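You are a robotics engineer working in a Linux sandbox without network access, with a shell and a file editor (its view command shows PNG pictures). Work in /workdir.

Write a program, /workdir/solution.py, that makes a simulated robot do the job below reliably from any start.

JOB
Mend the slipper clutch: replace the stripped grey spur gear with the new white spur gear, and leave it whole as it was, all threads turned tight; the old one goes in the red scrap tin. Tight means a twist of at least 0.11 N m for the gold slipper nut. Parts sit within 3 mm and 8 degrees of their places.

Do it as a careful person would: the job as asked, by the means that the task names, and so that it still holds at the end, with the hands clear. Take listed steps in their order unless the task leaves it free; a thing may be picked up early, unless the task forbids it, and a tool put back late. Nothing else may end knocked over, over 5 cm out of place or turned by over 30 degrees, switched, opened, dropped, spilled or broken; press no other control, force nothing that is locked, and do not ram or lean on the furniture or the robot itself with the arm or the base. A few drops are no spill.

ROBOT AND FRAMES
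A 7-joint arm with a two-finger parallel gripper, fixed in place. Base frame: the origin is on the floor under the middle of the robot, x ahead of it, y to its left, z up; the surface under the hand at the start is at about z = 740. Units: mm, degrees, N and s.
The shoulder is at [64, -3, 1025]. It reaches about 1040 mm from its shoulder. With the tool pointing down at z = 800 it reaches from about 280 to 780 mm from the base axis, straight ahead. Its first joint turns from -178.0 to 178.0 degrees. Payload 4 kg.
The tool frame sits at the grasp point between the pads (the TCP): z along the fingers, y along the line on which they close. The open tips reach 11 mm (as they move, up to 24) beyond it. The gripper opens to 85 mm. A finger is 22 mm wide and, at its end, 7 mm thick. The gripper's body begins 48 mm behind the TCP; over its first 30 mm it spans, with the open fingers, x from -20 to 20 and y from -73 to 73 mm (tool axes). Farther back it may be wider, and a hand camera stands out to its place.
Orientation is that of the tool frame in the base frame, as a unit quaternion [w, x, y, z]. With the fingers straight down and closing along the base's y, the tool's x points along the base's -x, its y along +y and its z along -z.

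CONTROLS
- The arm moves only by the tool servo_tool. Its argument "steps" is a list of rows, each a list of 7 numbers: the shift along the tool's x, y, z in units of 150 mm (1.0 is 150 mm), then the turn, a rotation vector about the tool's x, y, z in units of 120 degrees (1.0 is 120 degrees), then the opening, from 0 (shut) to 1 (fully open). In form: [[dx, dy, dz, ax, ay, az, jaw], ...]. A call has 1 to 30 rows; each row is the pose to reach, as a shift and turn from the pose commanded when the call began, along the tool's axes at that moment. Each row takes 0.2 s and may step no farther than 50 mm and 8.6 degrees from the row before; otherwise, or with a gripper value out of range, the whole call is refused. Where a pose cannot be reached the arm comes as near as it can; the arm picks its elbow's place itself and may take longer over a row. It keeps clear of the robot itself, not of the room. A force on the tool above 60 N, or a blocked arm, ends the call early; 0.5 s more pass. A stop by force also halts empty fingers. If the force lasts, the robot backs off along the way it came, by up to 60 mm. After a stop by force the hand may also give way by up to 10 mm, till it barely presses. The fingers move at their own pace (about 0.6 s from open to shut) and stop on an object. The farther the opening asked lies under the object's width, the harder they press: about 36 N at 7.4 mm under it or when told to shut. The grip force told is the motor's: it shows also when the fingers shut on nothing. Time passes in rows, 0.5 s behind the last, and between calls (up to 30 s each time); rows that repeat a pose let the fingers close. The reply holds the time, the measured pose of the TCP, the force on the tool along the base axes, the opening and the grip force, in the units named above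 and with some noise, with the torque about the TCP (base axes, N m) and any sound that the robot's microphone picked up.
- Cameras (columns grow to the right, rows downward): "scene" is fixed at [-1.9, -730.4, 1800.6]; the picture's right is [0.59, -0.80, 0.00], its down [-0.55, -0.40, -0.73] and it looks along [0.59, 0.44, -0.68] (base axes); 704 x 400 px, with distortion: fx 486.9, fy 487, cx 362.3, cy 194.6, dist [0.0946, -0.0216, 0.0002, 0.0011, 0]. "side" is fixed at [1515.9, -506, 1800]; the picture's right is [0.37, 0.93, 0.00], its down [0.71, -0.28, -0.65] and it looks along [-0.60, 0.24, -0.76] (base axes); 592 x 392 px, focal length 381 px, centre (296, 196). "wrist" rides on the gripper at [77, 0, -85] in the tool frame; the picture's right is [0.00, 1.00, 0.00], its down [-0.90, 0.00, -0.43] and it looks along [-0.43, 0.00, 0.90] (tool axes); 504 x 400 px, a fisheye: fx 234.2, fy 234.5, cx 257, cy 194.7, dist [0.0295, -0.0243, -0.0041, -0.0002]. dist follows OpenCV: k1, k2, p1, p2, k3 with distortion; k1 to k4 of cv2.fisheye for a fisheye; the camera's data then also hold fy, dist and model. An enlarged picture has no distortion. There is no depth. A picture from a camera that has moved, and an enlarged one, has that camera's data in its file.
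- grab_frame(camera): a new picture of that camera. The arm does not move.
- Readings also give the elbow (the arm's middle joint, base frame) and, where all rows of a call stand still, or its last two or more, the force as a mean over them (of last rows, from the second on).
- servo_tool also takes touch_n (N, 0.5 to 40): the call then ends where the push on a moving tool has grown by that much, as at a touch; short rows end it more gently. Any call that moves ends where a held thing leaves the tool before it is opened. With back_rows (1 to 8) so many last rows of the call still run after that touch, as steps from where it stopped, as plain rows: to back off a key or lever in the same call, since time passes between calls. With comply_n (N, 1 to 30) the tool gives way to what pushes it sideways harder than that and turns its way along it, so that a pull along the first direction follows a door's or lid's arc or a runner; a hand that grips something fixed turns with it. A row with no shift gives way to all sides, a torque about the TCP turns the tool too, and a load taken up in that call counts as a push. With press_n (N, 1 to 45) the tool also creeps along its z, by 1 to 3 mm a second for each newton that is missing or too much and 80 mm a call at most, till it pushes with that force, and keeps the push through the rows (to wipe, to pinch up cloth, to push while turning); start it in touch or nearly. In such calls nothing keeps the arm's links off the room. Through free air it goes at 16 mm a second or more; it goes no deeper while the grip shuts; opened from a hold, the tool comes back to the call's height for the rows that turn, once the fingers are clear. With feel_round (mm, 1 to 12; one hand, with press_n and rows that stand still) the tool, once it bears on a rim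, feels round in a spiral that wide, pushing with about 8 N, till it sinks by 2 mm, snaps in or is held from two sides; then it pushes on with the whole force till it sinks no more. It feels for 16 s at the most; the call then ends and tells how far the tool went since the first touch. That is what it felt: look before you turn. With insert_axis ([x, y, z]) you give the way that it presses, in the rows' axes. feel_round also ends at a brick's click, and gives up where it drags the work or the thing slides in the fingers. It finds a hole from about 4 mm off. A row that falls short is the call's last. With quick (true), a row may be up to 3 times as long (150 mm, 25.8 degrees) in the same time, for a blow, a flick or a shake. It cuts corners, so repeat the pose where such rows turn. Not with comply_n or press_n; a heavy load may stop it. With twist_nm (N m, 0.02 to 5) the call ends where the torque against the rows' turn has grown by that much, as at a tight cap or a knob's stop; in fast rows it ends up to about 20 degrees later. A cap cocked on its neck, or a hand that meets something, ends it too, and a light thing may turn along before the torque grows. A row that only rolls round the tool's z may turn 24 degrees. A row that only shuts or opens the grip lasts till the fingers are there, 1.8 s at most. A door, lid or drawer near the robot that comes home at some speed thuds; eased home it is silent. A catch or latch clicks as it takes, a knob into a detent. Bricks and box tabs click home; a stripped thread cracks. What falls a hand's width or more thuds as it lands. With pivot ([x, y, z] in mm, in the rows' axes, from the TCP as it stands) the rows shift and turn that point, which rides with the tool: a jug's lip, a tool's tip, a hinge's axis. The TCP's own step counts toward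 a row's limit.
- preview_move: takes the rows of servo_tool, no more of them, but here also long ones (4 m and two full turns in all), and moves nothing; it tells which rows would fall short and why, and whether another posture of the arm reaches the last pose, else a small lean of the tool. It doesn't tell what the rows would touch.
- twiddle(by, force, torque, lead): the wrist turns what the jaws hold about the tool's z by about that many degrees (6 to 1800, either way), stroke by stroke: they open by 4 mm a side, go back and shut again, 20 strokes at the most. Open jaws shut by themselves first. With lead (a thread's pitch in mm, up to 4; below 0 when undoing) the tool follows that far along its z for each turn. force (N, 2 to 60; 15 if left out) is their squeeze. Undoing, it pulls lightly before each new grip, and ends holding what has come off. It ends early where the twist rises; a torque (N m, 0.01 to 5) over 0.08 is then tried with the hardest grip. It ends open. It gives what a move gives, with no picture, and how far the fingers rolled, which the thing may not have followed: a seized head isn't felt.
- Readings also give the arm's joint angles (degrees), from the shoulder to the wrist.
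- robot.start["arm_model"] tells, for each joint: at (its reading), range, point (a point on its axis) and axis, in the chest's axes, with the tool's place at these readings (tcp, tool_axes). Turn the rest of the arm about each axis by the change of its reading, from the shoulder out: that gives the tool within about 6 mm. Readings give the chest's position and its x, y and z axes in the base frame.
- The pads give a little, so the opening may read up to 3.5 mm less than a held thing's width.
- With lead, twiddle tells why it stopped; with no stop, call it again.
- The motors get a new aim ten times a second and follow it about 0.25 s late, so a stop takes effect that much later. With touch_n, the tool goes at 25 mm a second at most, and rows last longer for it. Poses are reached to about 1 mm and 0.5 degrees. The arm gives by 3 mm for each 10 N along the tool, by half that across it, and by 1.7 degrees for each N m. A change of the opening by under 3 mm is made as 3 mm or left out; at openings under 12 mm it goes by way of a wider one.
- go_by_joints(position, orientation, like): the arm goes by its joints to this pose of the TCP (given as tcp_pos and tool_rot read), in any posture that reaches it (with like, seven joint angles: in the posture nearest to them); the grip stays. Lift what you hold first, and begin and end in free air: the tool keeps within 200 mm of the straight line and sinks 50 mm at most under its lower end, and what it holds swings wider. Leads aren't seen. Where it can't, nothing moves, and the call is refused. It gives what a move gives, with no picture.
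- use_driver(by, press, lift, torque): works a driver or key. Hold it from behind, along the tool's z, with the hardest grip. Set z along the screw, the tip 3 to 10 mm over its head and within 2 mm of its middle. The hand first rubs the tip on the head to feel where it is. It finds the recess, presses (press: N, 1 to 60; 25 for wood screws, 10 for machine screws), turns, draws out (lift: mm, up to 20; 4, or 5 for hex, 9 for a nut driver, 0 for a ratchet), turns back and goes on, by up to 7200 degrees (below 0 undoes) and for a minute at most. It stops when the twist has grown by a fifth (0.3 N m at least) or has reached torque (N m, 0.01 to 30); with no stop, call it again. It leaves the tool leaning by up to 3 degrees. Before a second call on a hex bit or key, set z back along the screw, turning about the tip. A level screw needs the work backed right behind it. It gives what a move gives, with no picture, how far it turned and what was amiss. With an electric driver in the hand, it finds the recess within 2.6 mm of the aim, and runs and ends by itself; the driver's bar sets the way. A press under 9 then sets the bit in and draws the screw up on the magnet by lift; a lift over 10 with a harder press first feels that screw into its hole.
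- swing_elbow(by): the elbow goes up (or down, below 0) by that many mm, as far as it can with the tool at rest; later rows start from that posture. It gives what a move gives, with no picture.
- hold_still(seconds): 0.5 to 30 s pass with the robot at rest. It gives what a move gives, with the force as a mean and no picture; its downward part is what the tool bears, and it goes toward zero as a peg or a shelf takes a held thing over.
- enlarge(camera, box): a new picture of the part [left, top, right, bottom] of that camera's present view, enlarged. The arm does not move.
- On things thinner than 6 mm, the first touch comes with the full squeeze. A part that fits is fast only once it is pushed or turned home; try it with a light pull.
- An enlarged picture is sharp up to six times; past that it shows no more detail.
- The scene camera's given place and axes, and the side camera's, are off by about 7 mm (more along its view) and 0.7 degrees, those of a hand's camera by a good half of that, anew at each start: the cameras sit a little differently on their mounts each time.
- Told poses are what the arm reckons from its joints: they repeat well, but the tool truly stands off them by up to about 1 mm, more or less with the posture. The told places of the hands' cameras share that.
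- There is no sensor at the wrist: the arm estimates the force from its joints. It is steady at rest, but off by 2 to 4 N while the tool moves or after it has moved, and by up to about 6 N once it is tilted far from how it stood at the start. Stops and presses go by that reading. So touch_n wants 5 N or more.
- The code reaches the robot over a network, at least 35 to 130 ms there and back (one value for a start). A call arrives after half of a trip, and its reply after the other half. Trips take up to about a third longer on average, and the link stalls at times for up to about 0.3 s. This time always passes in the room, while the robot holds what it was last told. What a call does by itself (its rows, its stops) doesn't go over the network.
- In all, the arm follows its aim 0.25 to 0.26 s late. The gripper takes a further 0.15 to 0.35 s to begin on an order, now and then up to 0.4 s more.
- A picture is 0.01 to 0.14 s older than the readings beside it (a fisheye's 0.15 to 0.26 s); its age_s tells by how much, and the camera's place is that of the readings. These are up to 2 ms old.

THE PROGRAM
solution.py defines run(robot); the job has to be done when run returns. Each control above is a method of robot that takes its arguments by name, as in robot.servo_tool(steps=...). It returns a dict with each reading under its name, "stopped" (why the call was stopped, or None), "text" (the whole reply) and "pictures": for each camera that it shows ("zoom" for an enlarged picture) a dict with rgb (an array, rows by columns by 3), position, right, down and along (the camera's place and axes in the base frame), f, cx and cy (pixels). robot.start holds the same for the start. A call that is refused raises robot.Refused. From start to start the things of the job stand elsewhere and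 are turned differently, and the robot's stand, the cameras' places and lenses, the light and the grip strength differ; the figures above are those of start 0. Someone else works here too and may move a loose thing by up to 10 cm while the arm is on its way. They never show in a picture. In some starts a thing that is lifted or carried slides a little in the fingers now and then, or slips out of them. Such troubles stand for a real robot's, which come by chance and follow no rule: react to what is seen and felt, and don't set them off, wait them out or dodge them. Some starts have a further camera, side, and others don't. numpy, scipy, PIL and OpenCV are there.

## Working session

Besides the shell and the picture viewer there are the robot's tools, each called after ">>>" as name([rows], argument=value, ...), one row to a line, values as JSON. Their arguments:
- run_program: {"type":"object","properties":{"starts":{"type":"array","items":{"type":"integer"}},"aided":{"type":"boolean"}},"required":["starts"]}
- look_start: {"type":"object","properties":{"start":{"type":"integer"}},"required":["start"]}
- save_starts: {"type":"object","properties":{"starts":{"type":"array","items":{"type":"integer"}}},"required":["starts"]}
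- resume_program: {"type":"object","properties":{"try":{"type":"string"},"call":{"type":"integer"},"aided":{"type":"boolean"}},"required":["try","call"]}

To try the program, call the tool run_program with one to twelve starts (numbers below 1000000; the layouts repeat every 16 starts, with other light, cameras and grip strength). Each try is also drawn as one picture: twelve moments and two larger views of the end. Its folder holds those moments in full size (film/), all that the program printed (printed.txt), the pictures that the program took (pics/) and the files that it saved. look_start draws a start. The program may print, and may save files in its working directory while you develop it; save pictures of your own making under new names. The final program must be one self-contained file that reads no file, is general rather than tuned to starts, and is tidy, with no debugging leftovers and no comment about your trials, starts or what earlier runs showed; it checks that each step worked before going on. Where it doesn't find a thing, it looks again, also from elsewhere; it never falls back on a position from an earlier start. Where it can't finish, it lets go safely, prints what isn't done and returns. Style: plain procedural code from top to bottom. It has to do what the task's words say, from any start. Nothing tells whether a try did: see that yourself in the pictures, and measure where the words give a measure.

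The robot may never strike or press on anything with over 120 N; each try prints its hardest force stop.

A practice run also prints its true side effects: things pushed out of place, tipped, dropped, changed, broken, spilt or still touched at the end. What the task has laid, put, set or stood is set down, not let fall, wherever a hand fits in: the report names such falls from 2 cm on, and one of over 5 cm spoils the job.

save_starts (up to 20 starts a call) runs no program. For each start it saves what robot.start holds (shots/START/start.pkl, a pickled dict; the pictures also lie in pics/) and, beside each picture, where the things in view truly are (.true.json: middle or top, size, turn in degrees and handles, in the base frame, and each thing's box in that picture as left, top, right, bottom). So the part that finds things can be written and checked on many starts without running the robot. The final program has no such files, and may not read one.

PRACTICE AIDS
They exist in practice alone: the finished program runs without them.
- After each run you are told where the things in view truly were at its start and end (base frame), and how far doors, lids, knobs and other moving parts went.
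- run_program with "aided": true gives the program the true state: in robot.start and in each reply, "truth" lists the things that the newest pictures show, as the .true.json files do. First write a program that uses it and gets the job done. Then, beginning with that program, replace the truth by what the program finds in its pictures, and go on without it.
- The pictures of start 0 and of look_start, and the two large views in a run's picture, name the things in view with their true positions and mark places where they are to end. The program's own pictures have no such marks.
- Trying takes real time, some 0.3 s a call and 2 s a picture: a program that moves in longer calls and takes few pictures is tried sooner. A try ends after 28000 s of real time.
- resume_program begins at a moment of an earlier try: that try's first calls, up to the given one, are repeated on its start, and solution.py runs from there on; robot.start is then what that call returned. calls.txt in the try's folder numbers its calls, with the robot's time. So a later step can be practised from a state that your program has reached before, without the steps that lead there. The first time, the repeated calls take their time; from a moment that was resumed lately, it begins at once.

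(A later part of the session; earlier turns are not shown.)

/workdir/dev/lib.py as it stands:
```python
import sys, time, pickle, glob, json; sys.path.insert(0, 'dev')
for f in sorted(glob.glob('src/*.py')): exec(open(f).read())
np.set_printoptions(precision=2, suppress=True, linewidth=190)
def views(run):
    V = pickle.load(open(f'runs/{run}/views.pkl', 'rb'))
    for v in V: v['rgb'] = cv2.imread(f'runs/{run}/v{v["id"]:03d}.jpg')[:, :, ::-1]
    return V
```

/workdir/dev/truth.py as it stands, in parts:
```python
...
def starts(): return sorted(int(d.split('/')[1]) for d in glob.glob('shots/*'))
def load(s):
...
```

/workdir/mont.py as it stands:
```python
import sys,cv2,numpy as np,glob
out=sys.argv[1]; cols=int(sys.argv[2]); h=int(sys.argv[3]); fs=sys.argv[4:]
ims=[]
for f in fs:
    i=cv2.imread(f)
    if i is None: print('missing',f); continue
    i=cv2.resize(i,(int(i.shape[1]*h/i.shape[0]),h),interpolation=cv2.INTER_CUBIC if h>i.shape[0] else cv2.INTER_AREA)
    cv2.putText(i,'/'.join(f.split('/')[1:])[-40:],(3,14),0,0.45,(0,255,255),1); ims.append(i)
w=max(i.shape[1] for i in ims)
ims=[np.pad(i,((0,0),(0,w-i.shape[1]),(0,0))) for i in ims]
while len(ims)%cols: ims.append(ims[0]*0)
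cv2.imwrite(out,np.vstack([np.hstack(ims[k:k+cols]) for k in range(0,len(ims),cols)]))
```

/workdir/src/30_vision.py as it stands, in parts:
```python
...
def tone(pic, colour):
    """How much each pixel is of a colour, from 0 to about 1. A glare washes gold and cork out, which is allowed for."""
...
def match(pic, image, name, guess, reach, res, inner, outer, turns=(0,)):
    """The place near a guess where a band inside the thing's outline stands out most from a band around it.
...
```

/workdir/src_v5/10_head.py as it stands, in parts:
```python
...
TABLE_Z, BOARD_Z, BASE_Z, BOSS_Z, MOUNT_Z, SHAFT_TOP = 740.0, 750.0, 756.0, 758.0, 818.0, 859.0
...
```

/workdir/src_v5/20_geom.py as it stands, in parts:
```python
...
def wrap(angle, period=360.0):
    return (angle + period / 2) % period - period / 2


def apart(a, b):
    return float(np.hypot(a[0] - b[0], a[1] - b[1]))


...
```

>>> run_program(starts=[173,400,401,402,403,404,405,406,407,408,409,410], aided=false)

```text
start 173: the program ran to its end; ended at 809 s after 316 calls; force stops 0; side effects: none; picture: runs/036_start173/film.png
truly, at the start (base frame, mm): new white spur gear middle [520.0, 166.0, 761.0], turned -45.0 degrees; black gear cover middle [708.0, 45.0, 843.0], turned -45.0 degrees; red scrap tin top [646.0, 204.0, 754.0], turned -57.0 degrees; test gearbox middle [704.0, 50.0, 804.0], turned -45.0 degrees; blue parts board middle [704.0, 50.0, 751.0], turned -45.0 degrees; white spring divider middle [467.0, 237.0, 753.0], turned -45.0 degrees; red scrap tin middle [646.0, 204.0, 759.0], turned -57.0 degrees; short blue spring middle [429.0, 275.0, 758.0], turned -45.0 degrees; gold spring cup middle [509.0, 280.0, 754.0], turned -45.0 degrees
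truly, at the end (base frame, mm): new white spur gear middle [704.0, 50.0, 831.0], turned -45.0 degrees; black gear cover middle [709.0, 46.0, 843.0], turned -45.0 degrees; stripped grey spur gear middle [647.0, 203.0, 757.0], turned -128.0 degrees; red scrap tin top [647.0, 204.0, 754.0], turned -57.0 degrees; red scrap tin middle [647.0, 204.0, 759.0], turned -57.0 degrees; test gearbox middle [704.0, 50.0, 804.0], turned -45.0 degrees; slipper clutch leaflet middle [902.0, 310.0, 873.0], turned -44.0 degrees; gold spring cup middle [509.0, 280.0, 754.0], turned -45.0 degrees; black rod end middle [531.0, 340.0, 761.0], turned -45.0 degrees; blue parts board middle [704.0, 50.0, 751.0], turned -45.0 degrees; white spring divider middle [467.0, 237.0, 753.0], turned -45.0 degrees; long red spring middle [472.0, 317.0, 765.0], turned -45.0 degrees; short blue spring middle [429.0, 275.0, 758.0], turned -45.0 degrees; gold shock body middle [431.0, 353.0, 767.0], turned -45.0 degrees; shock stand middle [361.0, 428.0, 767.0], turned -45.0 degrees; shock pair leaflet middle [544.0, 611.0, 873.0], turned -45.0 degrees
Done.

start 400: the program ran to its end; ended at 783 s after 321 calls; force stops 0; side effects: none; picture: runs/036_start400/film.png
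truly, at the start (base frame, mm): new white spur gear middle [350.0, 385.0, 761.0], turned 0.0 degrees; black gear cover middle [568.0, 433.0, 843.0], turned 0.0 degrees; red scrap tin top [374.0, 495.0, 754.0], turned 0.0 degrees; gold shock body middle [155.0, 455.0, 767.0], turned 0.0 degrees; shock stand middle [52.0, 458.0, 767.0], turned 0.0 degrees; grey parts board middle [52.0, 458.0, 753.0], turned 0.0 degrees; long red spring middle [209.0, 458.0, 765.0], turned 0.0 degrees; short blue spring middle [209.0, 398.0, 758.0], turned 0.0 degrees; gold spring cup middle [262.0, 458.0, 754.0], turned 0.0 degrees; white spring divider middle [262.0, 398.0, 753.0], turned 0.0 degrees; shock pair leaflet middle [52.0, 717.0, 873.0], turned 0.0 degrees; red scrap tin middle [374.0, 495.0, 759.0], turned 0.0 degrees
truly, at the end (base frame, mm): new white spur gear middle [562.0, 433.0, 831.0], turned -1.0 degrees; black gear cover middle [569.0, 433.0, 843.0], turned 0.0 degrees; stripped grey spur gear middle [374.0, 496.0, 757.0], turned -89.0 degrees; red scrap tin top [374.0, 495.0, 754.0], turned 0.0 degrees; red scrap tin middle [374.0, 495.0, 759.0], turned 0.0 degrees; black rod end middle [235.0, 516.0, 761.0], turned 0.0 degrees; gold spring cup middle [262.0, 458.0, 754.0], turned 0.0 degrees; long red spring middle [209.0, 458.0, 765.0], turned 0.0 degrees; slipper clutch leaflet middle [533.0, 715.0, 873.0], turned -3.0 degrees; white spring divider middle [262.0, 398.0, 753.0], turned 0.0 degrees; test gearbox middle [562.0, 433.0, 804.0], turned 0.0 degrees; short blue spring middle [209.0, 398.0, 758.0], turned 0.0 degrees; blue parts board middle [562.0, 433.0, 751.0], turned 0.0 degrees; gold shock body middle [155.0, 455.0, 767.0], turned 0.0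 degrees; shock stand middle [52.0, 458.0, 767.0], turned 0.0 degrees; shock pair leaflet middle [52.0, 717.0, 873.0], turned 0.0 degrees
Done.

start 401: the program ran to its end; ended at 779 s after 318 calls; force stops 0; side effects: none; picture: runs/036_start401/film.png
truly, at the start (base frame, mm): new white spur gear middle [555.0, 60.0, 761.0], turned -45.0 degrees; black gear cover middle [744.0, -61.0, 843.0], turned -45.0 degrees; red scrap tin top [589.0, -66.0, 753.0], turned 49.0 degrees
truly, at the end (base frame, mm): new white spur gear middle [739.0, -56.0, 831.0], turned -45.0 degrees; black gear cover middle [744.0, -60.0, 843.0], turned -45.0 degrees; stripped grey spur gear middle [586.0, -68.0, 756.0], turned -41.0 degrees; red scrap tin top [587.0, -68.0, 753.0], turned 48.0 degrees; red scrap tin middle [587.0, -68.0, 758.0], turned 48.0 degrees; test gearbox middle [739.0, -56.0, 804.0], turned -45.0 degrees; blue parts board middle [739.0, -56.0, 751.0], turned -45.0 degrees; gold spring cup middle [545.0, 174.0, 754.0], turned -45.0 degrees; long red spring middle [507.0, 211.0, 765.0], turned -45.0 degrees; black rod end middle [566.0, 234.0, 761.0], turned -45.0 degrees; gold shock body middle [467.0, 247.0, 767.0], turned -45.0 degrees; shock stand middle [396.0, 322.0, 767.0], turned -45.0 degrees; grey parts board middle [396.0, 322.0, 753.0], turned -45.0 degrees; slipper clutch leaflet middle [933.0, 183.0, 873.0], turned -40.0 degrees
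Done.

start 402: the program ran to its end; ended at 834 s after 319 calls; force stops 0; side effects: none; picture: runs/036_start402/film.png
truly, at the start (base frame, mm): new white spur gear middle [555.0, 60.0, 761.0], turned -45.0 degrees; black gear cover middle [744.0, -61.0, 843.0], turned -45.0 degrees; red scrap tin top [648.0, 85.0, 754.0], turned 131.0 degrees; gold shock body middle [467.0, 247.0, 767.0], turned -45.0 degrees; shock stand middle [396.0, 322.0, 767.0], turned -45.0 degrees; long red spring middle [507.0, 211.0, 765.0], turned -45.0 degrees; grey parts board middle [396.0, 322.0, 753.0], turned -45.0 degrees; short blue spring middle [465.0, 169.0, 758.0], turned -45.0 degrees; shock pair leaflet middle [579.0, 505.0, 873.0], turned -45.0 degrees; gold spring cup middle [545.0, 174.0, 754.0], turned -45.0 degrees; white spring divider middle [502.0, 131.0, 753.0], turned -45.0 degrees; red scrap tin middle [648.0, 85.0, 759.0], turned 131.0 degrees
truly, at the end (base frame, mm): new white spur gear middle [739.0, -56.0, 831.0], turned -46.0 degrees; black gear cover middle [743.0, -61.0, 843.0], turned -45.0 degrees; stripped grey spur gear middle [648.0, 85.0, 757.0], turned 41.0 degrees; red scrap tin top [648.0, 85.0, 754.0], turned 131.0 degrees; red scrap tin middle [648.0, 85.0, 759.0], turned 131.0 degrees; gold spring cup middle [545.0, 174.0, 754.0], turned -45.0 degrees; white spring divider middle [502.0, 131.0, 753.0], turned -45.0 degrees; test gearbox middle [739.0, -56.0, 804.0], turned -45.0 degrees; blue parts board middle [739.0, -56.0, 751.0], turned -45.0 degrees; black rod end middle [566.0, 234.0, 761.0], turned -45.0 degrees; long red spring middle [507.0, 211.0, 765.0], turned -45.0 degrees; short blue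 spring middle [465.0, 169.0, 758.0], turned -45.0 degrees; gold shock body middle [467.0, 247.0, 767.0], turned -45.0 degrees; slipper clutch leaflet middle [974.0, 111.0, 873.0], turned -50.0 degrees; shock stand middle [396.0, 322.0, 767.0], turned -45.0 degrees; grey parts board middle [396.0, 322.0, 753.0], turned -45.0 degrees
Done.

start 403: the program ran to its end; ended at 795 s after 320 calls; force stops 0; side effects: none; picture: runs/036_start403/film.png
truly, at the start (base frame, mm): new white spur gear middle [385.0, -350.0, 761.0], turned -90.0 degrees; black gear cover middle [433.0, -569.0, 843.0], turned -90.0 degrees; red scrap tin top [496.0, -428.0, 754.0], turned 170.0 degrees; gold shock body middle [455.0, -155.0, 767.0], turned -90.0 degrees; long red spring middle [458.0, -209.0, 765.0], turned -90.0 degrees; gold spring cup middle [458.0, -262.0, 754.0], turned -90.0 degrees; white spring divider middle [398.0, -262.0, 753.0], turned -90.0 degrees; shock stand middle [458.0, -52.0, 767.0], turned -90.0 degrees; grey parts board middle [458.0, -52.0, 753.0], turned -90.0 degrees; shock pair leaflet middle [717.0, -52.0, 873.0], turned -90.0 degrees; red scrap tin middle [496.0, -428.0, 759.0], turned 170.0 degrees
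truly, at the end (base frame, mm): new white spur gear middle [433.0, -562.0, 831.0], turned -150.0 degrees; black gear cover middle [433.0, -569.0, 843.0], turned -90.0 degrees; stripped grey spur gear middle [495.0, -428.0, 757.0], turned -100.0 degrees; red scrap tin top [496.0, -428.0, 754.0], turned 170.0 degrees; red scrap tin middle [496.0, -428.0, 759.0], turned 170.0 degrees; black rod end middle [516.0, -235.0, 761.0], turned -90.0 degrees; white spring divider middle [398.0, -262.0, 753.0], turned -90.0 degrees; long red spring middle [458.0, -209.0, 765.0], turned -90.0 degrees; test gearbox middle [433.0, -562.0, 804.0], turned -90.0 degrees; blue parts board middle [433.0, -562.0, 751.0], turned -90.0 degrees; short blue spring middle [398.0, -209.0, 758.0], turned -90.0 degrees; gold shock body middle [455.0, -155.0, 767.0], turned -90.0 degrees; slipper clutch leaflet middle [694.0, -650.0, 873.0], turned -94.0 degrees; shock stand middle [458.0, -52.0, 767.0], turned -90.0 degrees; grey parts board middle [458.0, -52.0, 753.0], turned -90.0 degrees; shock pair leaflet middle [717.0, -52.0, 873.0], turned -90.0 degrees
Done.

start 404: the program ran to its end; ended at 794 s after 319 calls; force stops 0; side effects: none; picture: runs/036_start404/film.png
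truly, at the start (base frame, mm): new white spur gear middle [520.0, 95.0, 761.0], turned -45.0 degrees; black gear cover middle [708.0, -25.0, 843.0], turned -45.0 degrees; red scrap tin top [637.0, 105.0, 754.0], turned 112.0 degrees; white spring divider middle [467.0, 167.0, 753.0], turned -45.0 degrees; short blue spring middle [429.0, 204.0, 758.0], turned -45.0 degrees; gold spring cup middle [509.0, 209.0, 754.0], turned -45.0 degrees; long red spring middle [472.0, 247.0, 765.0], turned -45.0 degrees; red scrap tin middle [637.0, 105.0, 759.0], turned 112.0 degrees; gold shock body middle [431.0, 282.0, 767.0], turned -45.0 degrees; test gearbox middle [704.0, -21.0, 804.0], turned -45.0 degrees; blue parts board middle [704.0, -21.0, 751.0], turned -45.0 degrees
truly, at the end (base frame, mm): new white spur gear middle [704.0, -21.0, 831.0], turned -45.0 degrees; black gear cover middle [708.0, -26.0, 843.0], turned -45.0 degrees; stripped grey spur gear middle [636.0, 105.0, 757.0], turned 22.0 degrees; red scrap tin top [637.0, 105.0, 754.0], turned 112.0 degrees; red scrap tin middle [637.0, 105.0, 759.0], turned 112.0 degrees; test gearbox middle [703.0, -21.0, 804.0], turned -45.0 degrees; gold spring cup middle [509.0, 209.0, 754.0], turned -45.0 degrees; white spring divider middle [467.0, 167.0, 753.0], turned -45.0 degrees; blue parts board middle [704.0, -21.0, 751.0], turned -45.0 degrees; black rod end middle [531.0, 269.0, 761.0], turned -45.0 degrees; long red spring middle [472.0, 247.0, 765.0], turned -45.0 degrees; short blue spring middle [429.0, 204.0, 758.0], turned -45.0 degrees; gold shock body middle [431.0, 282.0, 767.0], turned -45.0 degrees; slipper clutch leaflet middle [906.0, 175.0, 873.0], turned -60.0 degrees; shock stand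 middle [361.0, 358.0, 767.0], turned -45.0 degrees; grey parts board middle [361.0, 358.0, 753.0], turned -45.0 degrees
Done.

start 405: the program ran to its end; ended at 794 s after 315 calls; force stops 0; side effects: none; picture: runs/036_start405/film.png
truly, at the start (base frame, mm): new white spur gear middle [335.0, -250.0, 761.0], turned -90.0 degrees; black gear cover middle [383.0, -469.0, 843.0], turned -90.0 degrees; red scrap tin top [445.0, -274.0, 754.0], turned -90.0 degrees; gold shock body middle [405.0, -55.0, 767.0], turned -90.0 degrees; long red spring middle [408.0, -109.0, 765.0], turned -90.0 degrees; shock stand middle [408.0, 48.0, 767.0], turned -90.0 degrees; shock pair leaflet middle [667.0, 48.0, 873.0], turned -90.0 degrees; short blue spring middle [348.0, -109.0, 758.0], turned -90.0 degrees; grey parts board middle [408.0, 48.0, 753.0], turned -90.0 degrees; gold spring cup middle [408.0, -162.0, 754.0], turned -90.0 degrees; white spring divider middle [348.0, -162.0, 753.0], turned -90.0 degrees; red scrap tin middle [445.0, -274.0, 759.0], turned -90.0 degrees
truly, at the end (base frame, mm): new white spur gear middle [384.0, -462.0, 831.0], turned -90.0 degrees; black gear cover middle [383.0, -469.0, 843.0], turned -90.0 degrees; stripped grey spur gear middle [446.0, -274.0, 757.0], turned -180.0 degrees; red scrap tin top [445.0, -274.0, 754.0], turned -90.0 degrees; red scrap tin middle [445.0, -274.0, 759.0], turned -90.0 degrees; black rod end middle [466.0, -135.0, 761.0], turned -90.0 degrees; gold spring cup middle [408.0, -162.0, 754.0], turned -90.0 degrees; long red spring middle [408.0, -109.0, 765.0], turned -90.0 degrees; white spring divider middle [348.0, -162.0, 753.0], turned -90.0 degrees; test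 gearbox middle [383.0, -462.0, 804.0], turned -90.0 degrees; short blue spring middle [348.0, -109.0, 758.0], turned -90.0 degrees; blue parts board middle [383.0, -462.0, 751.0], turned -90.0 degrees; gold shock body middle [405.0, -55.0, 767.0], turned -90.0 degrees; slipper clutch leaflet middle [632.0, -558.0, 873.0], turned -94.0 degrees; shock stand middle [408.0, 48.0, 767.0], turned -90.0 degrees; shock pair leaflet middle [667.0, 48.0, 873.0], turned -90.0 degrees
Done.

start 406: the program ran to its end; ended at 861 s after 348 calls; force stops 2, the hardest at 66 N; side effects: none; picture: runs/036_start406/film.png
truly, at the start (base frame, mm): new white spur gear middle [385.0, -350.0, 761.0], turned -90.0 degrees; black gear cover middle [433.0, -569.0, 843.0], turned -90.0 degrees; red scrap tin top [495.0, -374.0, 754.0], turned -90.0 degrees
truly, at the end (base frame, mm): new white spur gear middle [433.0, -561.0, 831.0], turned -90.0 degrees; black gear cover middle [433.0, -568.0, 843.0], turned -90.0 degrees; stripped grey spur gear middle [495.0, -374.0, 757.0], turned -180.0 degrees; red scrap tin top [495.0, -374.0, 754.0], turned -90.0 degrees; red scrap tin middle [495.0, -374.0, 759.0], turned -90.0 degrees; black rod end middle [516.0, -235.0, 761.0], turned -90.0 degrees; gold spring cup middle [458.0, -262.0, 754.0], turned -90.0 degrees; long red spring middle [458.0, -209.0, 765.0], turned -90.0 degrees; white spring divider middle [398.0, -262.0, 753.0], turned -90.0 degrees; test gearbox middle [433.0, -562.0, 804.0], turned -90.0 degrees; short blue spring middle [398.0, -209.0, 758.0], turned -90.0 degrees; blue parts board middle [433.0, -562.0, 751.0], turned -90.0 degrees; gold shock body middle [455.0, -155.0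, 767.0], turned -90.0 degrees; slipper clutch leaflet middle [744.0, -570.0, 873.0], turned -70.0 degrees; shock stand middle [458.0, -52.0, 767.0], turned -90.0 degrees; shock pair leaflet middle [717.0, -52.0, 873.0], turned -90.0 degrees
Done.

start 407: the program ran to its end; ended at 795 s after 319 calls; force stops 0; side effects: none; picture: runs/036_start407/film.png
truly, at the start (base frame, mm): new white spur gear middle [484.0, 131.0, 761.0], turned -45.0 degrees; black gear cover middle [673.0, 10.0, 843.0], turned -45.0 degrees; red scrap tin top [623.0, 156.0, 754.0], turned 139.0 degrees; battery charger middle [484.0, -626.0, 779.0], turned 41.0 degrees; start button middle [513.0, -637.0, 801.0], slid to -0.0 (shut 0.0, open 2.0); charge current dial middle [490.0, -653.0, 804.0], turned to -45.0 degrees (shut -45.0, open 45.0); charger mode dial middle [465.0, -674.0, 804.0], turned to -35.0 degrees (shut -35.0, open 35.0); test gearbox middle [668.0, 15.0, 804.0], turned -45.0 degrees
truly, at the end (base frame, mm): new white spur gear middle [669.0, 15.0, 831.0], turned -44.0 degrees; black gear cover middle [673.0, 10.0, 843.0], turned -45.0 degrees; stripped grey spur gear middle [623.0, 155.0, 757.0], turned -139.0 degrees; red scrap tin top [623.0, 156.0, 754.0], turned 139.0 degrees; red scrap tin middle [623.0, 156.0, 759.0], turned 139.0 degrees; test gearbox middle [668.0, 15.0, 804.0], turned -45.0 degrees; blue parts board middle [669.0, 15.0, 751.0], turned -45.0 degrees; gold spring cup middle [474.0, 245.0, 754.0], turned -45.0 degrees; black rod end middle [496.0, 305.0, 761.0], turned -45.0 degrees; slipper clutch leaflet middle [898.0, 199.0, 873.0], turned -41.0 degrees; white spring divider middle [431.0, 202.0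, 753.0], turned -45.0 degrees; long red spring middle [436.0, 282.0, 765.0], turned -45.0 degrees; short blue spring middle [394.0, 240.0, 758.0], turned -45.0 degrees; gold shock body middle [396.0, 317.0, 767.0], turned -45.0 degrees; shock stand middle [325.0, 393.0, 767.0], turned -45.0 degrees; shock pair leaflet middle [508.0, 576.0, 873.0], turned -45.0 degrees
truly, parts that move: start button slides from 0 (shut) to 2 (open) mm: -0 at the start, -0 to -0 on the way, -0 at the end; charge current dial turns from -45 (shut) to 45 (open) degrees: -45 at the start, -45 to -45 on the way, -45 at the end; charger mode dial turns from -35 (shut) to 35 (open) degrees: -35 at the start, -35 to -35 on the way, -35 at the end
Done.

start 408: the program ran to its end; ended at 794 s after 325 calls; force stops 0; side effects: none; picture: runs/036_start408/film.png
truly, at the start (base frame, mm): new white spur gear middle [520.0, 95.0, 761.0], turned -45.0 degrees; black gear cover middle [708.0, -25.0, 843.0], turned -45.0 degrees; red scrap tin top [633.0, 114.0, 754.0], turned -128.0 degrees; gold shock body middle [431.0, 282.0, 767.0], turned -45.0 degrees; long red spring middle [472.0, 247.0, 765.0], turned -45.0 degrees; shock stand middle [361.0, 358.0, 767.0], turned -45.0 degrees; short blue spring middle [429.0, 204.0, 758.0], turned -45.0 degrees; grey parts board middle [361.0, 358.0, 753.0], turned -45.0 degrees; gold spring cup middle [509.0, 209.0, 754.0], turned -45.0 degrees; white spring divider middle [467.0, 167.0, 753.0], turned -45.0 degrees; shock pair leaflet middle [544.0, 541.0, 873.0], turned -45.0 degrees; red scrap tin middle [633.0, 114.0, 759.0], turned -128.0 degrees
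truly, at the end (base frame, mm): new white spur gear middle [704.0, -21.0, 831.0], turned -46.0 degrees; black gear cover middle [709.0, -26.0, 843.0], turned -45.0 degrees; stripped grey spur gear middle [634.0, 114.0, 757.0], turned -73.0 degrees; red scrap tin top [633.0, 114.0, 754.0], turned -128.0 degrees; red scrap tin middle [633.0, 114.0, 759.0], turned -128.0 degrees; gold spring cup middle [509.0, 209.0, 754.0], turned -45.0 degrees; white spring divider middle [467.0, 167.0, 753.0], turned -45.0 degrees; black rod end middle [531.0, 269.0, 761.0], turned -45.0 degrees; long red spring middle [472.0, 247.0, 765.0], turned -45.0 degrees; test gearbox middle [704.0, -21.0, 804.0], turned -45.0 degrees; short blue spring middle [429.0, 204.0, 758.0], turned -45.0 degrees; blue parts board middle [704.0, -21.0, 751.0], turned -45.0 degrees; gold shock body middle [431.0, 282.0, 767.0], turned -45.0 degrees; slipper clutch leaflet middle [881.0, 229.0, 873.0], turned -33.0 degrees; shock stand middle [361.0, 358.0, 767.0], turned -45.0 degrees; grey parts board middle [361.0, 358.0, 753.0], turned -45.0 degrees
Done.

start 409: the program ran to its end; ended at 793 s after 320 calls; force stops 0; side effects: none; picture: runs/036_start409/film.png
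truly, at the start (base frame, mm): new white spur gear middle [335.0, -250.0, 761.0], turned -90.0 degrees; black gear cover middle [383.0, -469.0, 843.0], turned -90.0 degrees; red scrap tin top [429.0, -309.0, 754.0], turned -21.0 degrees; long red spring middle [408.0, -109.0, 765.0], turned -90.0 degrees; gold shock body middle [405.0, -55.0, 767.0], turned -90.0 degrees; gold spring cup middle [408.0, -162.0, 754.0], turned -90.0 degrees; white spring divider middle [348.0, -162.0, 753.0], turned -90.0 degrees; shock stand middle [408.0, 48.0, 767.0], turned -90.0 degrees; shock pair leaflet middle [667.0, 48.0, 873.0], turned -90.0 degrees; grey parts board middle [408.0, 48.0, 753.0], turned -90.0 degrees; red scrap tin middle [429.0, -309.0, 759.0], turned -21.0 degrees
truly, at the end (base frame, mm): new white spur gear middle [383.0, -462.0, 831.0], turned -90.0 degrees; black gear cover middle [383.0, -469.0, 843.0], turned -90.0 degrees; stripped grey spur gear middle [430.0, -309.0, 757.0], turned -111.0 degrees; red scrap tin top [429.0, -309.0, 754.0], turned -21.0 degrees; red scrap tin middle [429.0, -309.0, 759.0], turned -21.0 degrees; gold spring cup middle [408.0, -162.0, 754.0], turned -90.0 degrees; black rod end middle [466.0, -135.0, 761.0], turned -90.0 degrees; white spring divider middle [348.0, -162.0, 753.0], turned -90.0 degrees; short blue spring middle [348.0, -109.0, 758.0], turned -90.0 degrees; test gearbox middle [383.0, -462.0, 804.0], turned -90.0 degrees; gold shock body middle [405.0, -55.0, 767.0], turned -90.0 degrees; blue parts board middle [383.0, -462.0, 751.0], turned -90.0 degrees; slipper clutch leaflet middle [612.0, -486.0, 873.0], turned -92.0 degrees; shock stand middle [408.0, 48.0, 767.0], turned -90.0 degrees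; grey parts board middle [408.0, 48.0, 753.0], turned -90.0 degrees; shock pair leaflet middle [667.0, 48.0, 873.0], turned -90.0 degrees
Done.

start 410: the program ran to its end; ended at 934 s after 415 calls; force stops 0; side effects: none; picture: runs/036_start410/film.png
truly, at the start (base frame, mm): new white spur gear middle [555.0, 60.0, 761.0], turned -45.0 degrees; black gear cover middle [744.0, -60.0, 843.0], turned -45.0 degrees; red scrap tin top [660.0, 112.0, 754.0], turned 73.0 degrees; test gearbox middle [739.0, -56.0, 804.0], turned -45.0 degrees; blue parts board middle [739.0, -56.0, 751.0], turned -45.0 degrees
truly, at the end (base frame, mm): new white spur gear middle [740.0, -56.0, 831.0], turned -46.0 degrees; black gear cover middle [744.0, -61.0, 843.0], turned -45.0 degrees; stripped grey spur gear middle [661.0, 112.0, 757.0], turned -17.0 degrees; red scrap tin top [661.0, 112.0, 754.0], turned 73.0 degrees; red scrap tin middle [661.0, 112.0, 759.0], turned 73.0 degrees; gold spring cup middle [544.0, 174.0, 754.0], turned -45.0 degrees; black rod end middle [566.0, 234.0, 761.0], turned -45.0 degrees; white spring divider middle [502.0, 132.0, 753.0], turned -45.0 degrees; long red spring middle [507.0, 211.0, 765.0], turned -45.0 degrees; short blue spring middle [465.0, 169.0, 758.0], turned -45.0 degrees; gold shock body middle [467.0, 247.0, 767.0], turned -45.0 degrees; test gearbox middle [739.0, -56.0, 804.0], turned -45.0 degrees; blue parts board middle [739.0, -56.0, 751.0], turned -45.0 degrees; shock stand middle [396.0, 322.0, 767.0], turned -45.0 degrees; grey parts board middle [396.0, 322.0, 753.0], turned -45.0 degrees; slipper clutch leaflet middle [963.0, 116.0, 873.0], turned -52.0 degrees
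Done.
```

```bash
cd /workdir/runs && awk '{printf "%s:%s:%s ", $1,$2,substr($4,1,2)}' 036_start406/calls.txt | tr ' ' '\n' | awk -F: '$3!="se"{printf "%s ", $0; next}{printf "%s ", $2}' | cut -c1-3300; echo; grep -v "servo_tool$\|hold_still$\|enlarge$\|grab_frame$\|twiddle$" 036_start406/calls.txt | head; cd ..; python - <<'EOF'
import glob,cv2,numpy as np
for run in ('036_start406','036_start410'):
    fs=sorted(f for f in glob.glob(f'runs/{run}/pics/*.png') if 'scene' not in f and 'side' not in f)[14:]
    ims=[]
    for f in fs:
        i=cv2.resize(cv2.imread(f),(130,130),interpolation=cv2.INTER_AREA); cv2.putText(i,f.split('/')[-1][:3],(2,12),0,0.45,(0,255,255),1); ims.append(i)
    while len(ims)%13: ims.append(ims[0]*0)
    cv2.imwrite(run+'.png',np.vstack([np.hstack(ims[k:k+13]) for k in range(0,len(ims),13)]))
EOF
```

```text
1:8.0:go 9.1 3:10.2:ho 4:10.2:gr 5:16.4:go 17.4 18.2 8:19.3:ho 9:19.3:gr 20.3 11:21.3:ho 12:21.4:gr 13:21.6:en 24.1 15:25.1:ho 16:25.2:gr 17:25.3:en 26.8 27.6 20:28.6:ho 21:28.7:en 29.8 23:30.8:ho 24:30.9:en 33.4 26:34.4:ho 27:34.5:en 37.0 29:38.0:ho 30:38.1:en 41.6 32:42.6:ho 33:42.7:en 44.8 46.8 48.1 37:49.2:ho 38:49.2:gr 50.2 40:51.3:ho 41:51.3:gr 42:51.5:en 52.5 44:53.6:ho 45:53.7:gr 46:53.9:en 55.6 56.4 49:57.5:ho 50:57.5:en 58.6 60.4 62.1 63.5 66.2 68.0 69.4 70.6 59:71.7:ho 60:71.8:en 74.3 78.7 79.9 81.5 82.2 66:83.3:ho 67:83.4:en 84.7 86.2 70:87.3:ho 71:87.4:en 88.5 90.2 91.4 75:167.2:tw 76:236.8:tw 77:304.4:tw 306.0 308.5 314.1 315.4 316.6 83:317.7:ho 84:317.8:en 320.0 323.9 325.1 326.9 327.7 90:328.8:ho 91:328.8:en 330.2 332.2 333.4 95:334.5:ho 96:334.5:en 335.7 337.5 338.7 340.2 342.0 344.3 346.2 348.2 349.5 106:350.6:ho 353.0 357.3 359.2 361.0 361.8 112:362.9:ho 113:362.9:en 364.4 366.3 367.6 117:368.6:ho 118:368.7:en 370.0 371.8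 372.9 374.3 376.3 378.8 380.7 382.1 383.3 128:384.4:ho 129:384.5:en 386.9 391.2 392.4 394.2 395.0 135:396.1:ho 136:396.1:en 397.6 399.4 401.1 140:402.1:ho 141:402.2:en 403.5 405.3 407.2 408.8 411.3 412.1 414.0 416.5 150:417.6:ho 151:417.7:en 152:418.3:en 420.3 421.2 426.8 428.1 429.4 430.6 432.1 433.5 434.5 162:435.6:ho 163:435.6:en 164:436.2:en 438.0 439.6 167:440.6:ho 168:440.7:en 441.9 443.1 171:444.1:ho 172:444.2:en 445.1 446.8 448.5 449.9 451.1 452.4 455.1 180:456.1:ho 181:456.2:en 182:456.6:en 458.4 463.4 465.0 466.9 468.5 188:469.5:ho 189:469.6:en 190:470.0:en 472.7 473.5 193:474.5:ho 194:474.7:en 476.7 477.9 479.2 198:480.2:ho 199:480.3:en 481.1 482.9 484.1 485.5 486.6 488.0 489.8 492.0 208:493.1:ho 209:493.1:en 210:493.5:en 494.5 498.9 500.1 502.0 503.6 216:504.6:ho 217:504.7:en 218:505.1:en 507.6 508.3 221:509.4:ho 222:509.4:en 511.4 513.1 514.3 226:515.4:ho 227:515.5:en 517.2 519.0 520.1 521.5 522.5 523.9 525.7 527.0 236:528.0:ho 237:528.1:en 529.2 533.1 534.3 535.9 536.7 243:537.8:ho 244:537.8:en 245:538.2:en 539.8 540.6 248:541.7:ho 249:541.7:en 543.5 544.5 545.7 253:546.7:ho 254:546.8:en 547.6 549.4 550.8 552.1 553.7 555.6 556.6 262:557.6:ho 263:557.7:en 559.1 560.1 266:561.2:ho 267:561.2:gr 268:561.3:en 562.4 563.1 271:564.2:ho 272:564.3:en 565.8 566.8 568.0 276:569.0:ho 277:569.1:en 569.9 571.7 572.9 574.3 575.2 576.6 578.2 579.4 286:580.5:ho 287:580.5:en 288:580.9:en 581.9 585.5 587.1 588.9 606.1 294:667.8:tw 295:726.9:tw 296:791.3:tw 297:802.9:tw 803.6 805.2 806.0 807.2 808.0 303:809.0:ho 304:809.1:en 305:809.5:en 811.3 812.1 308:813.2:ho 309:813.2:en 814.8 815.8 312:816.9:ho 313:816.9:en 817.8 819.6 821.3 822.7 823.8 825.2 826.6 321:827.7:ho 322:827.8:en 323:828.1:en 829.2 831.8 835.0 836.5 838.3 839.1 330:840.2:ho 331:840.3:en 332:840.5:en 842.0 843.0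 845.8 848.8 850.1 851.4 339:852.5:ho 340:852.7:en 341:853.1:en 855.5 857.3 858.0 345:859.1:ho 346:859.2:en 347:859.7:en 861.0 

1 8.0 s go_by_joints
5 16.4 s go_by_joints
```

View /workdir/036_start406.png

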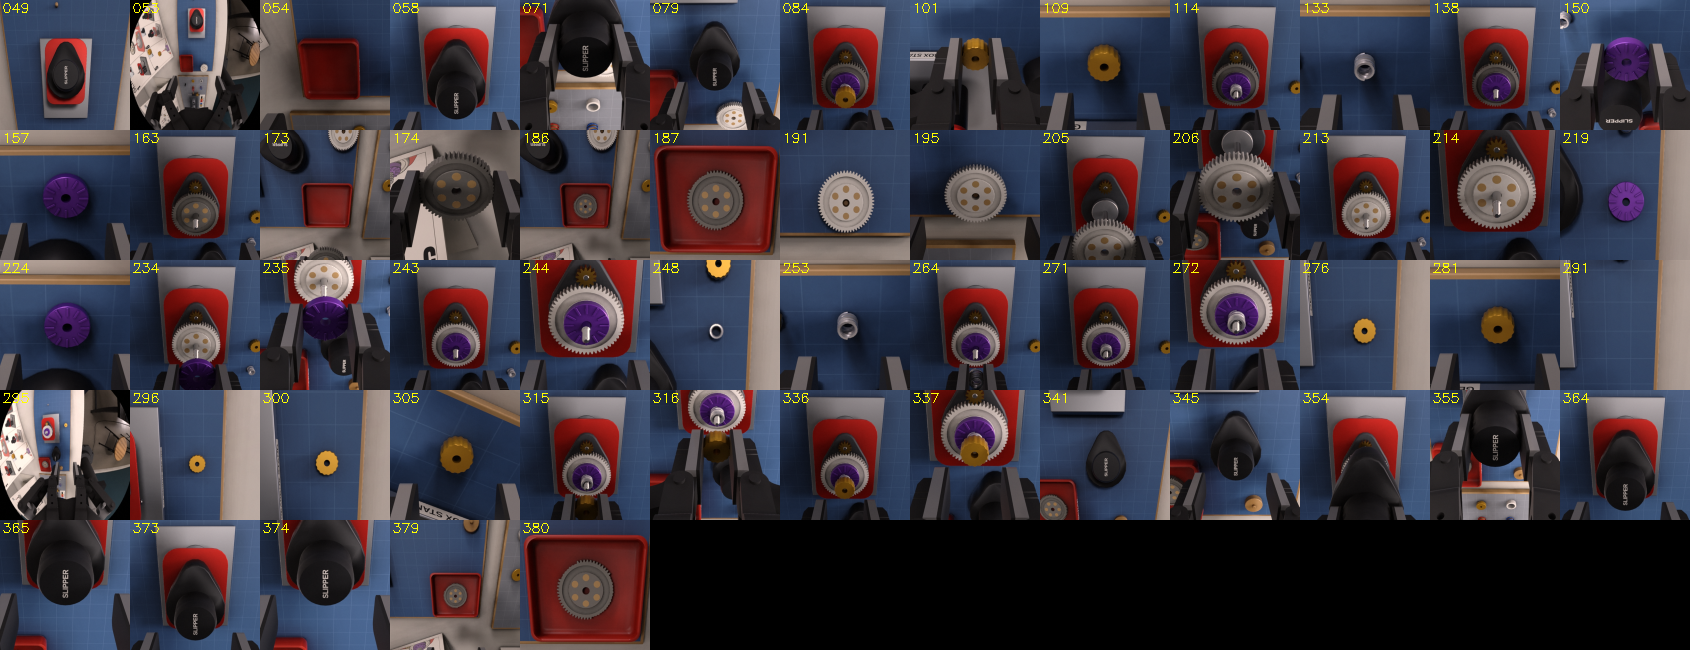

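View /workdir/036_start410.png

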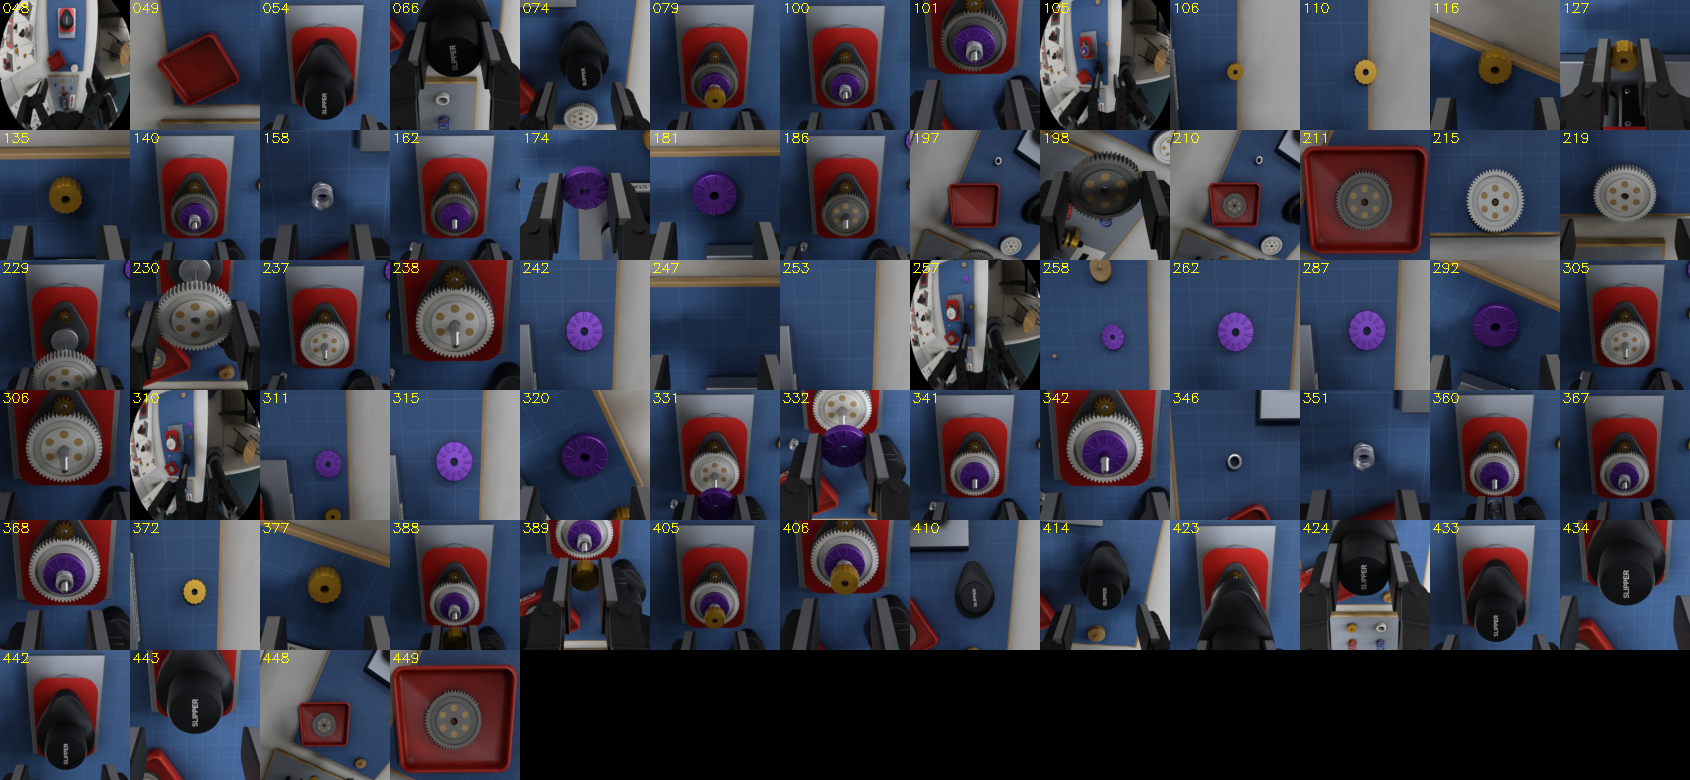

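```bash
cd /workdir && R=runs/036_start406; ls $R/film; ls $R/pics/*.png | head -8; python mont.py m.png 3 330 $R/pics/000_wrist.png $R/pics/000_scene.png $(ls $R/pics/*.png | grep -v '/000' | head -2) $(ls $R/film/* | head -2 | tail -1)
```

```text
00_0s.png
01_22s.png
02_42s.png
03_59s.png
04_79s.png
05_167s.png
06_342s.png
07_401s.png
08_475s.png
09_556s.png
10_727s.png
11_861s.png
runs/036_start406/pics/000_scene.png
runs/036_start406/pics/000_side.png
runs/036_start406/pics/000_wrist.png
runs/036_start406/pics/005_wrist.png
runs/036_start406/pics/011_wrist.png
runs/036_start406/pics/014_wrist.png
runs/036_start406/pics/015_zoom.png
runs/036_start406/pics/019_wrist.png
```

View /workdir/m.png

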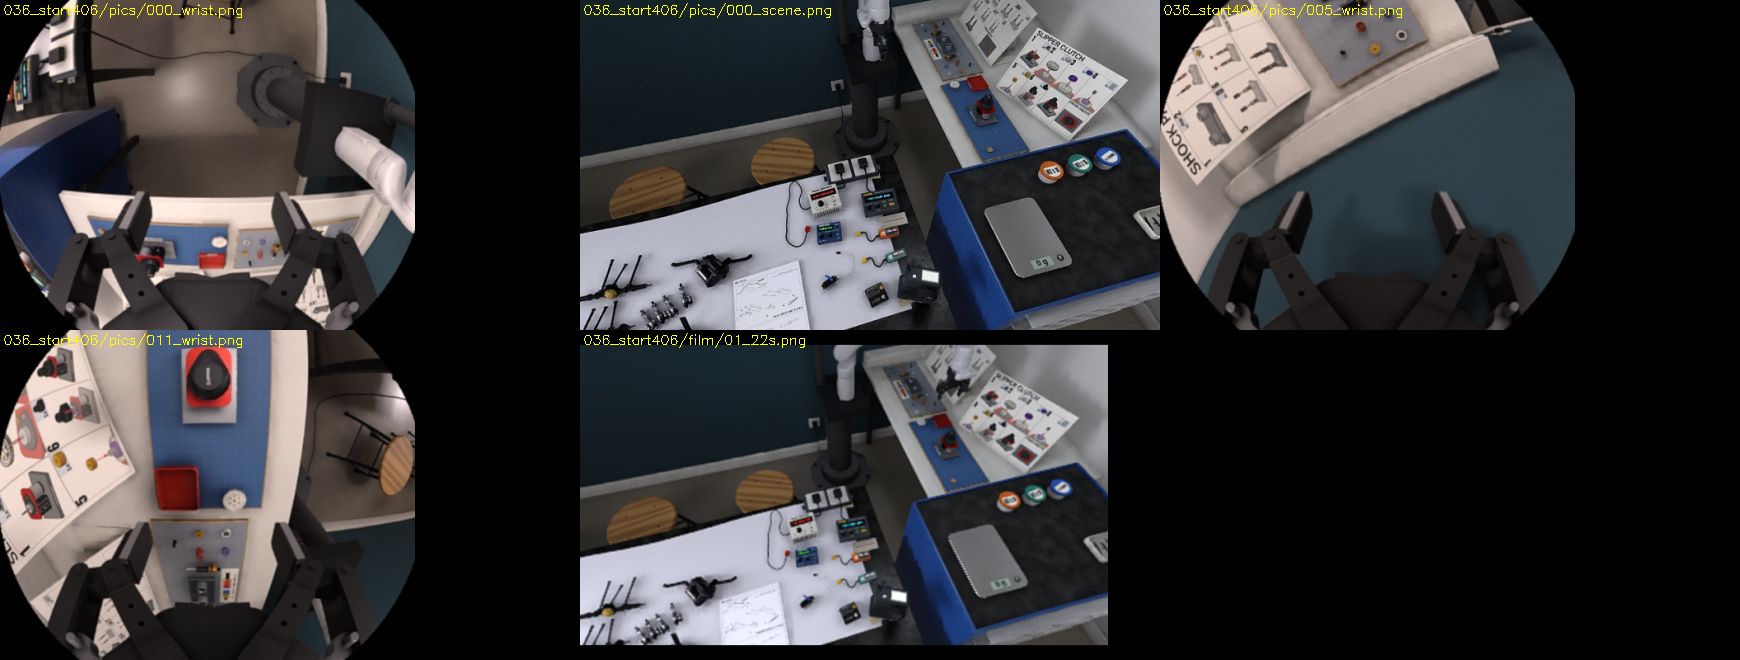

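```bash
cd /workdir && cat > dev/starts.py <<'EOF'
import re,os
def load_starts():
    out={}
    for d in sorted(glob.glob('shots/*/pics')+glob.glob('runs/*/pics')):
        n=int(re.search(r'(\d+)/pics',d)[1])
        if n in out or not os.path.exists(d+'/000_scene.png') or d.startswith('runs/030'): continue
        P={}
        for cam in ('wrist','scene','side'):
            p=f'{d}/000_{cam}'
            if os.path.exists(p+'.json') and os.path.exists(p+'.png'):
                P[cam]={k:(np.array(v) if isinstance(v,list) else v) for k,v in json.load(open(p+'.json')).items()}
                P[cam]['rgb']=cv2.imread(p+'.png')[:,:,::-1].copy()
        if 'wrist' in P: out[n]=P
    return out
LAY={}
for f in glob.glob('shots/*/pics/*.true.json'):
    d=json.load(open(f)); d=d if isinstance(d,list) else d.get('things',d)
    for t in d:
        if t['name']=='blue parts board': LAY[int(f.split('/')[1])%16]=np.array([*t['centre'][:2],750,t['yaw']])
EOF
cat > dev/t_first.py <<'EOF'
exec(open('dev/lib.py').read()); exec(open('dev/starts.py').read())
from multiprocessing import Pool
cv2.setNumThreads(1)
ST=load_starts()
def job(n):
    r={}
    for cam,pic in ST[n].items():
        b,c=match(pic,tone(pic,'board'),'board',[250,0,BOARD_Z,0],800,8,200,40,np.arange(-90,90,5))
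        t=LAY[n%16]; r[cam]=(round(c,2),round(apart(b,t)),round(wrap(b[3]-t[3],180)))
    return n,r
with Pool(2) as P: R=P.map(job,sorted(ST))
print(len(R),len(LAY),'with side',sum('side' in r for n,r in R))
for cam in ('wrist','scene','side'):
    good=sorted(r[cam][0] for n,r in R if cam in r and r[cam][1]<90 and abs(r[cam][2])<15)
    bad=sorted(((r[cam],n) for n,r in R if cam in r and not(r[cam][1]<90 and abs(r[cam][2])<15)),reverse=True)
    print(cam,'good',len(good),good[:4],np.median(good),'bad',len(bad),bad[:9])
EOF
time python dev/t_first.py | sed 's/np.float64//g'; python - <<'EOF'
exec(open('/workdir/dev/lib.py').read()); exec(open('/workdir/dev/starts.py').read())
print({k:v[[0,1,3]].tolist() for k,v in sorted(LAY.items())})
EOF
```

```text
{0: [562.0, 433.0, 0.0], 1: [739.0, -56.0, -45.0], 2: [739.0, -56.0, -45.0], 3: [433.0, -562.0, -90.0], 4: [704.0, -21.0, -45.0], 5: [383.0, -462.0, -90.0], 6: [433.0, -562.0, -90.0], 7: [668.0, 15.0, -45.0], 8: [704.0, -21.0, -45.0], 9: [383.0, -462.0, -90.0], 12: [704.0, 50.0, -45.0], 13: [704.0, 50.0, -45.0], 14: [433.0, -412.0, -90.0], 15: [383.0, -462.0, -90.0]}multiprocessing.pool.RemoteTraceback: 
"""
Traceback (most recent call last):
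  File "/workdir/dev/t_first.py", line 9, in job
    t=LAY[n%16]; r[cam]=(round(c,2),round(apart(b,t)),round(wrap(b[3]-t[3],180)))
      ~~~^^^^^^
KeyError: 10
"""

The above exception was the direct cause of the following exception:

Traceback (most recent call last):
  File "/workdir/dev/t_first.py", line 11, in <module>
    with Pool(2) as P: R=P.map(job,sorted(ST))
                         ~~~~~^^^^^^^^^^^^^^^^
KeyError: 10

real	0m24.826s
user	0m33.723s
sys	0m1.795s
```

```bash
cd /workdir && cat >> dev/starts.py <<'EOF'
LAY[10]=np.array([739,-56,750,-45.]); LAY[11]=np.array([433,-562,750,-90.])
EOF
time python dev/t_first.py | sed 's/np.float64//g'
```

```text
172 16 with side 172
wrist good 170 [0.41, 0.41, 0.41, 0.43] 0.65 bad 2 [((0.49, 1026, -89), 337), ((0.41, 1146, -30), 406)]
scene good 169 [0.39, 0.41, 0.41, 0.41] 0.61 bad 3 [((0.39, 1322, -12), 209), ((0.38, 93, 0), 137), ((0.38, 91, 1), 330)]
side good 172 [0.28, 0.34, 0.38, 0.38] 0.595 bad 0 []
real	0m41.375s
user	1m2.553s
sys	0m3.372s
```

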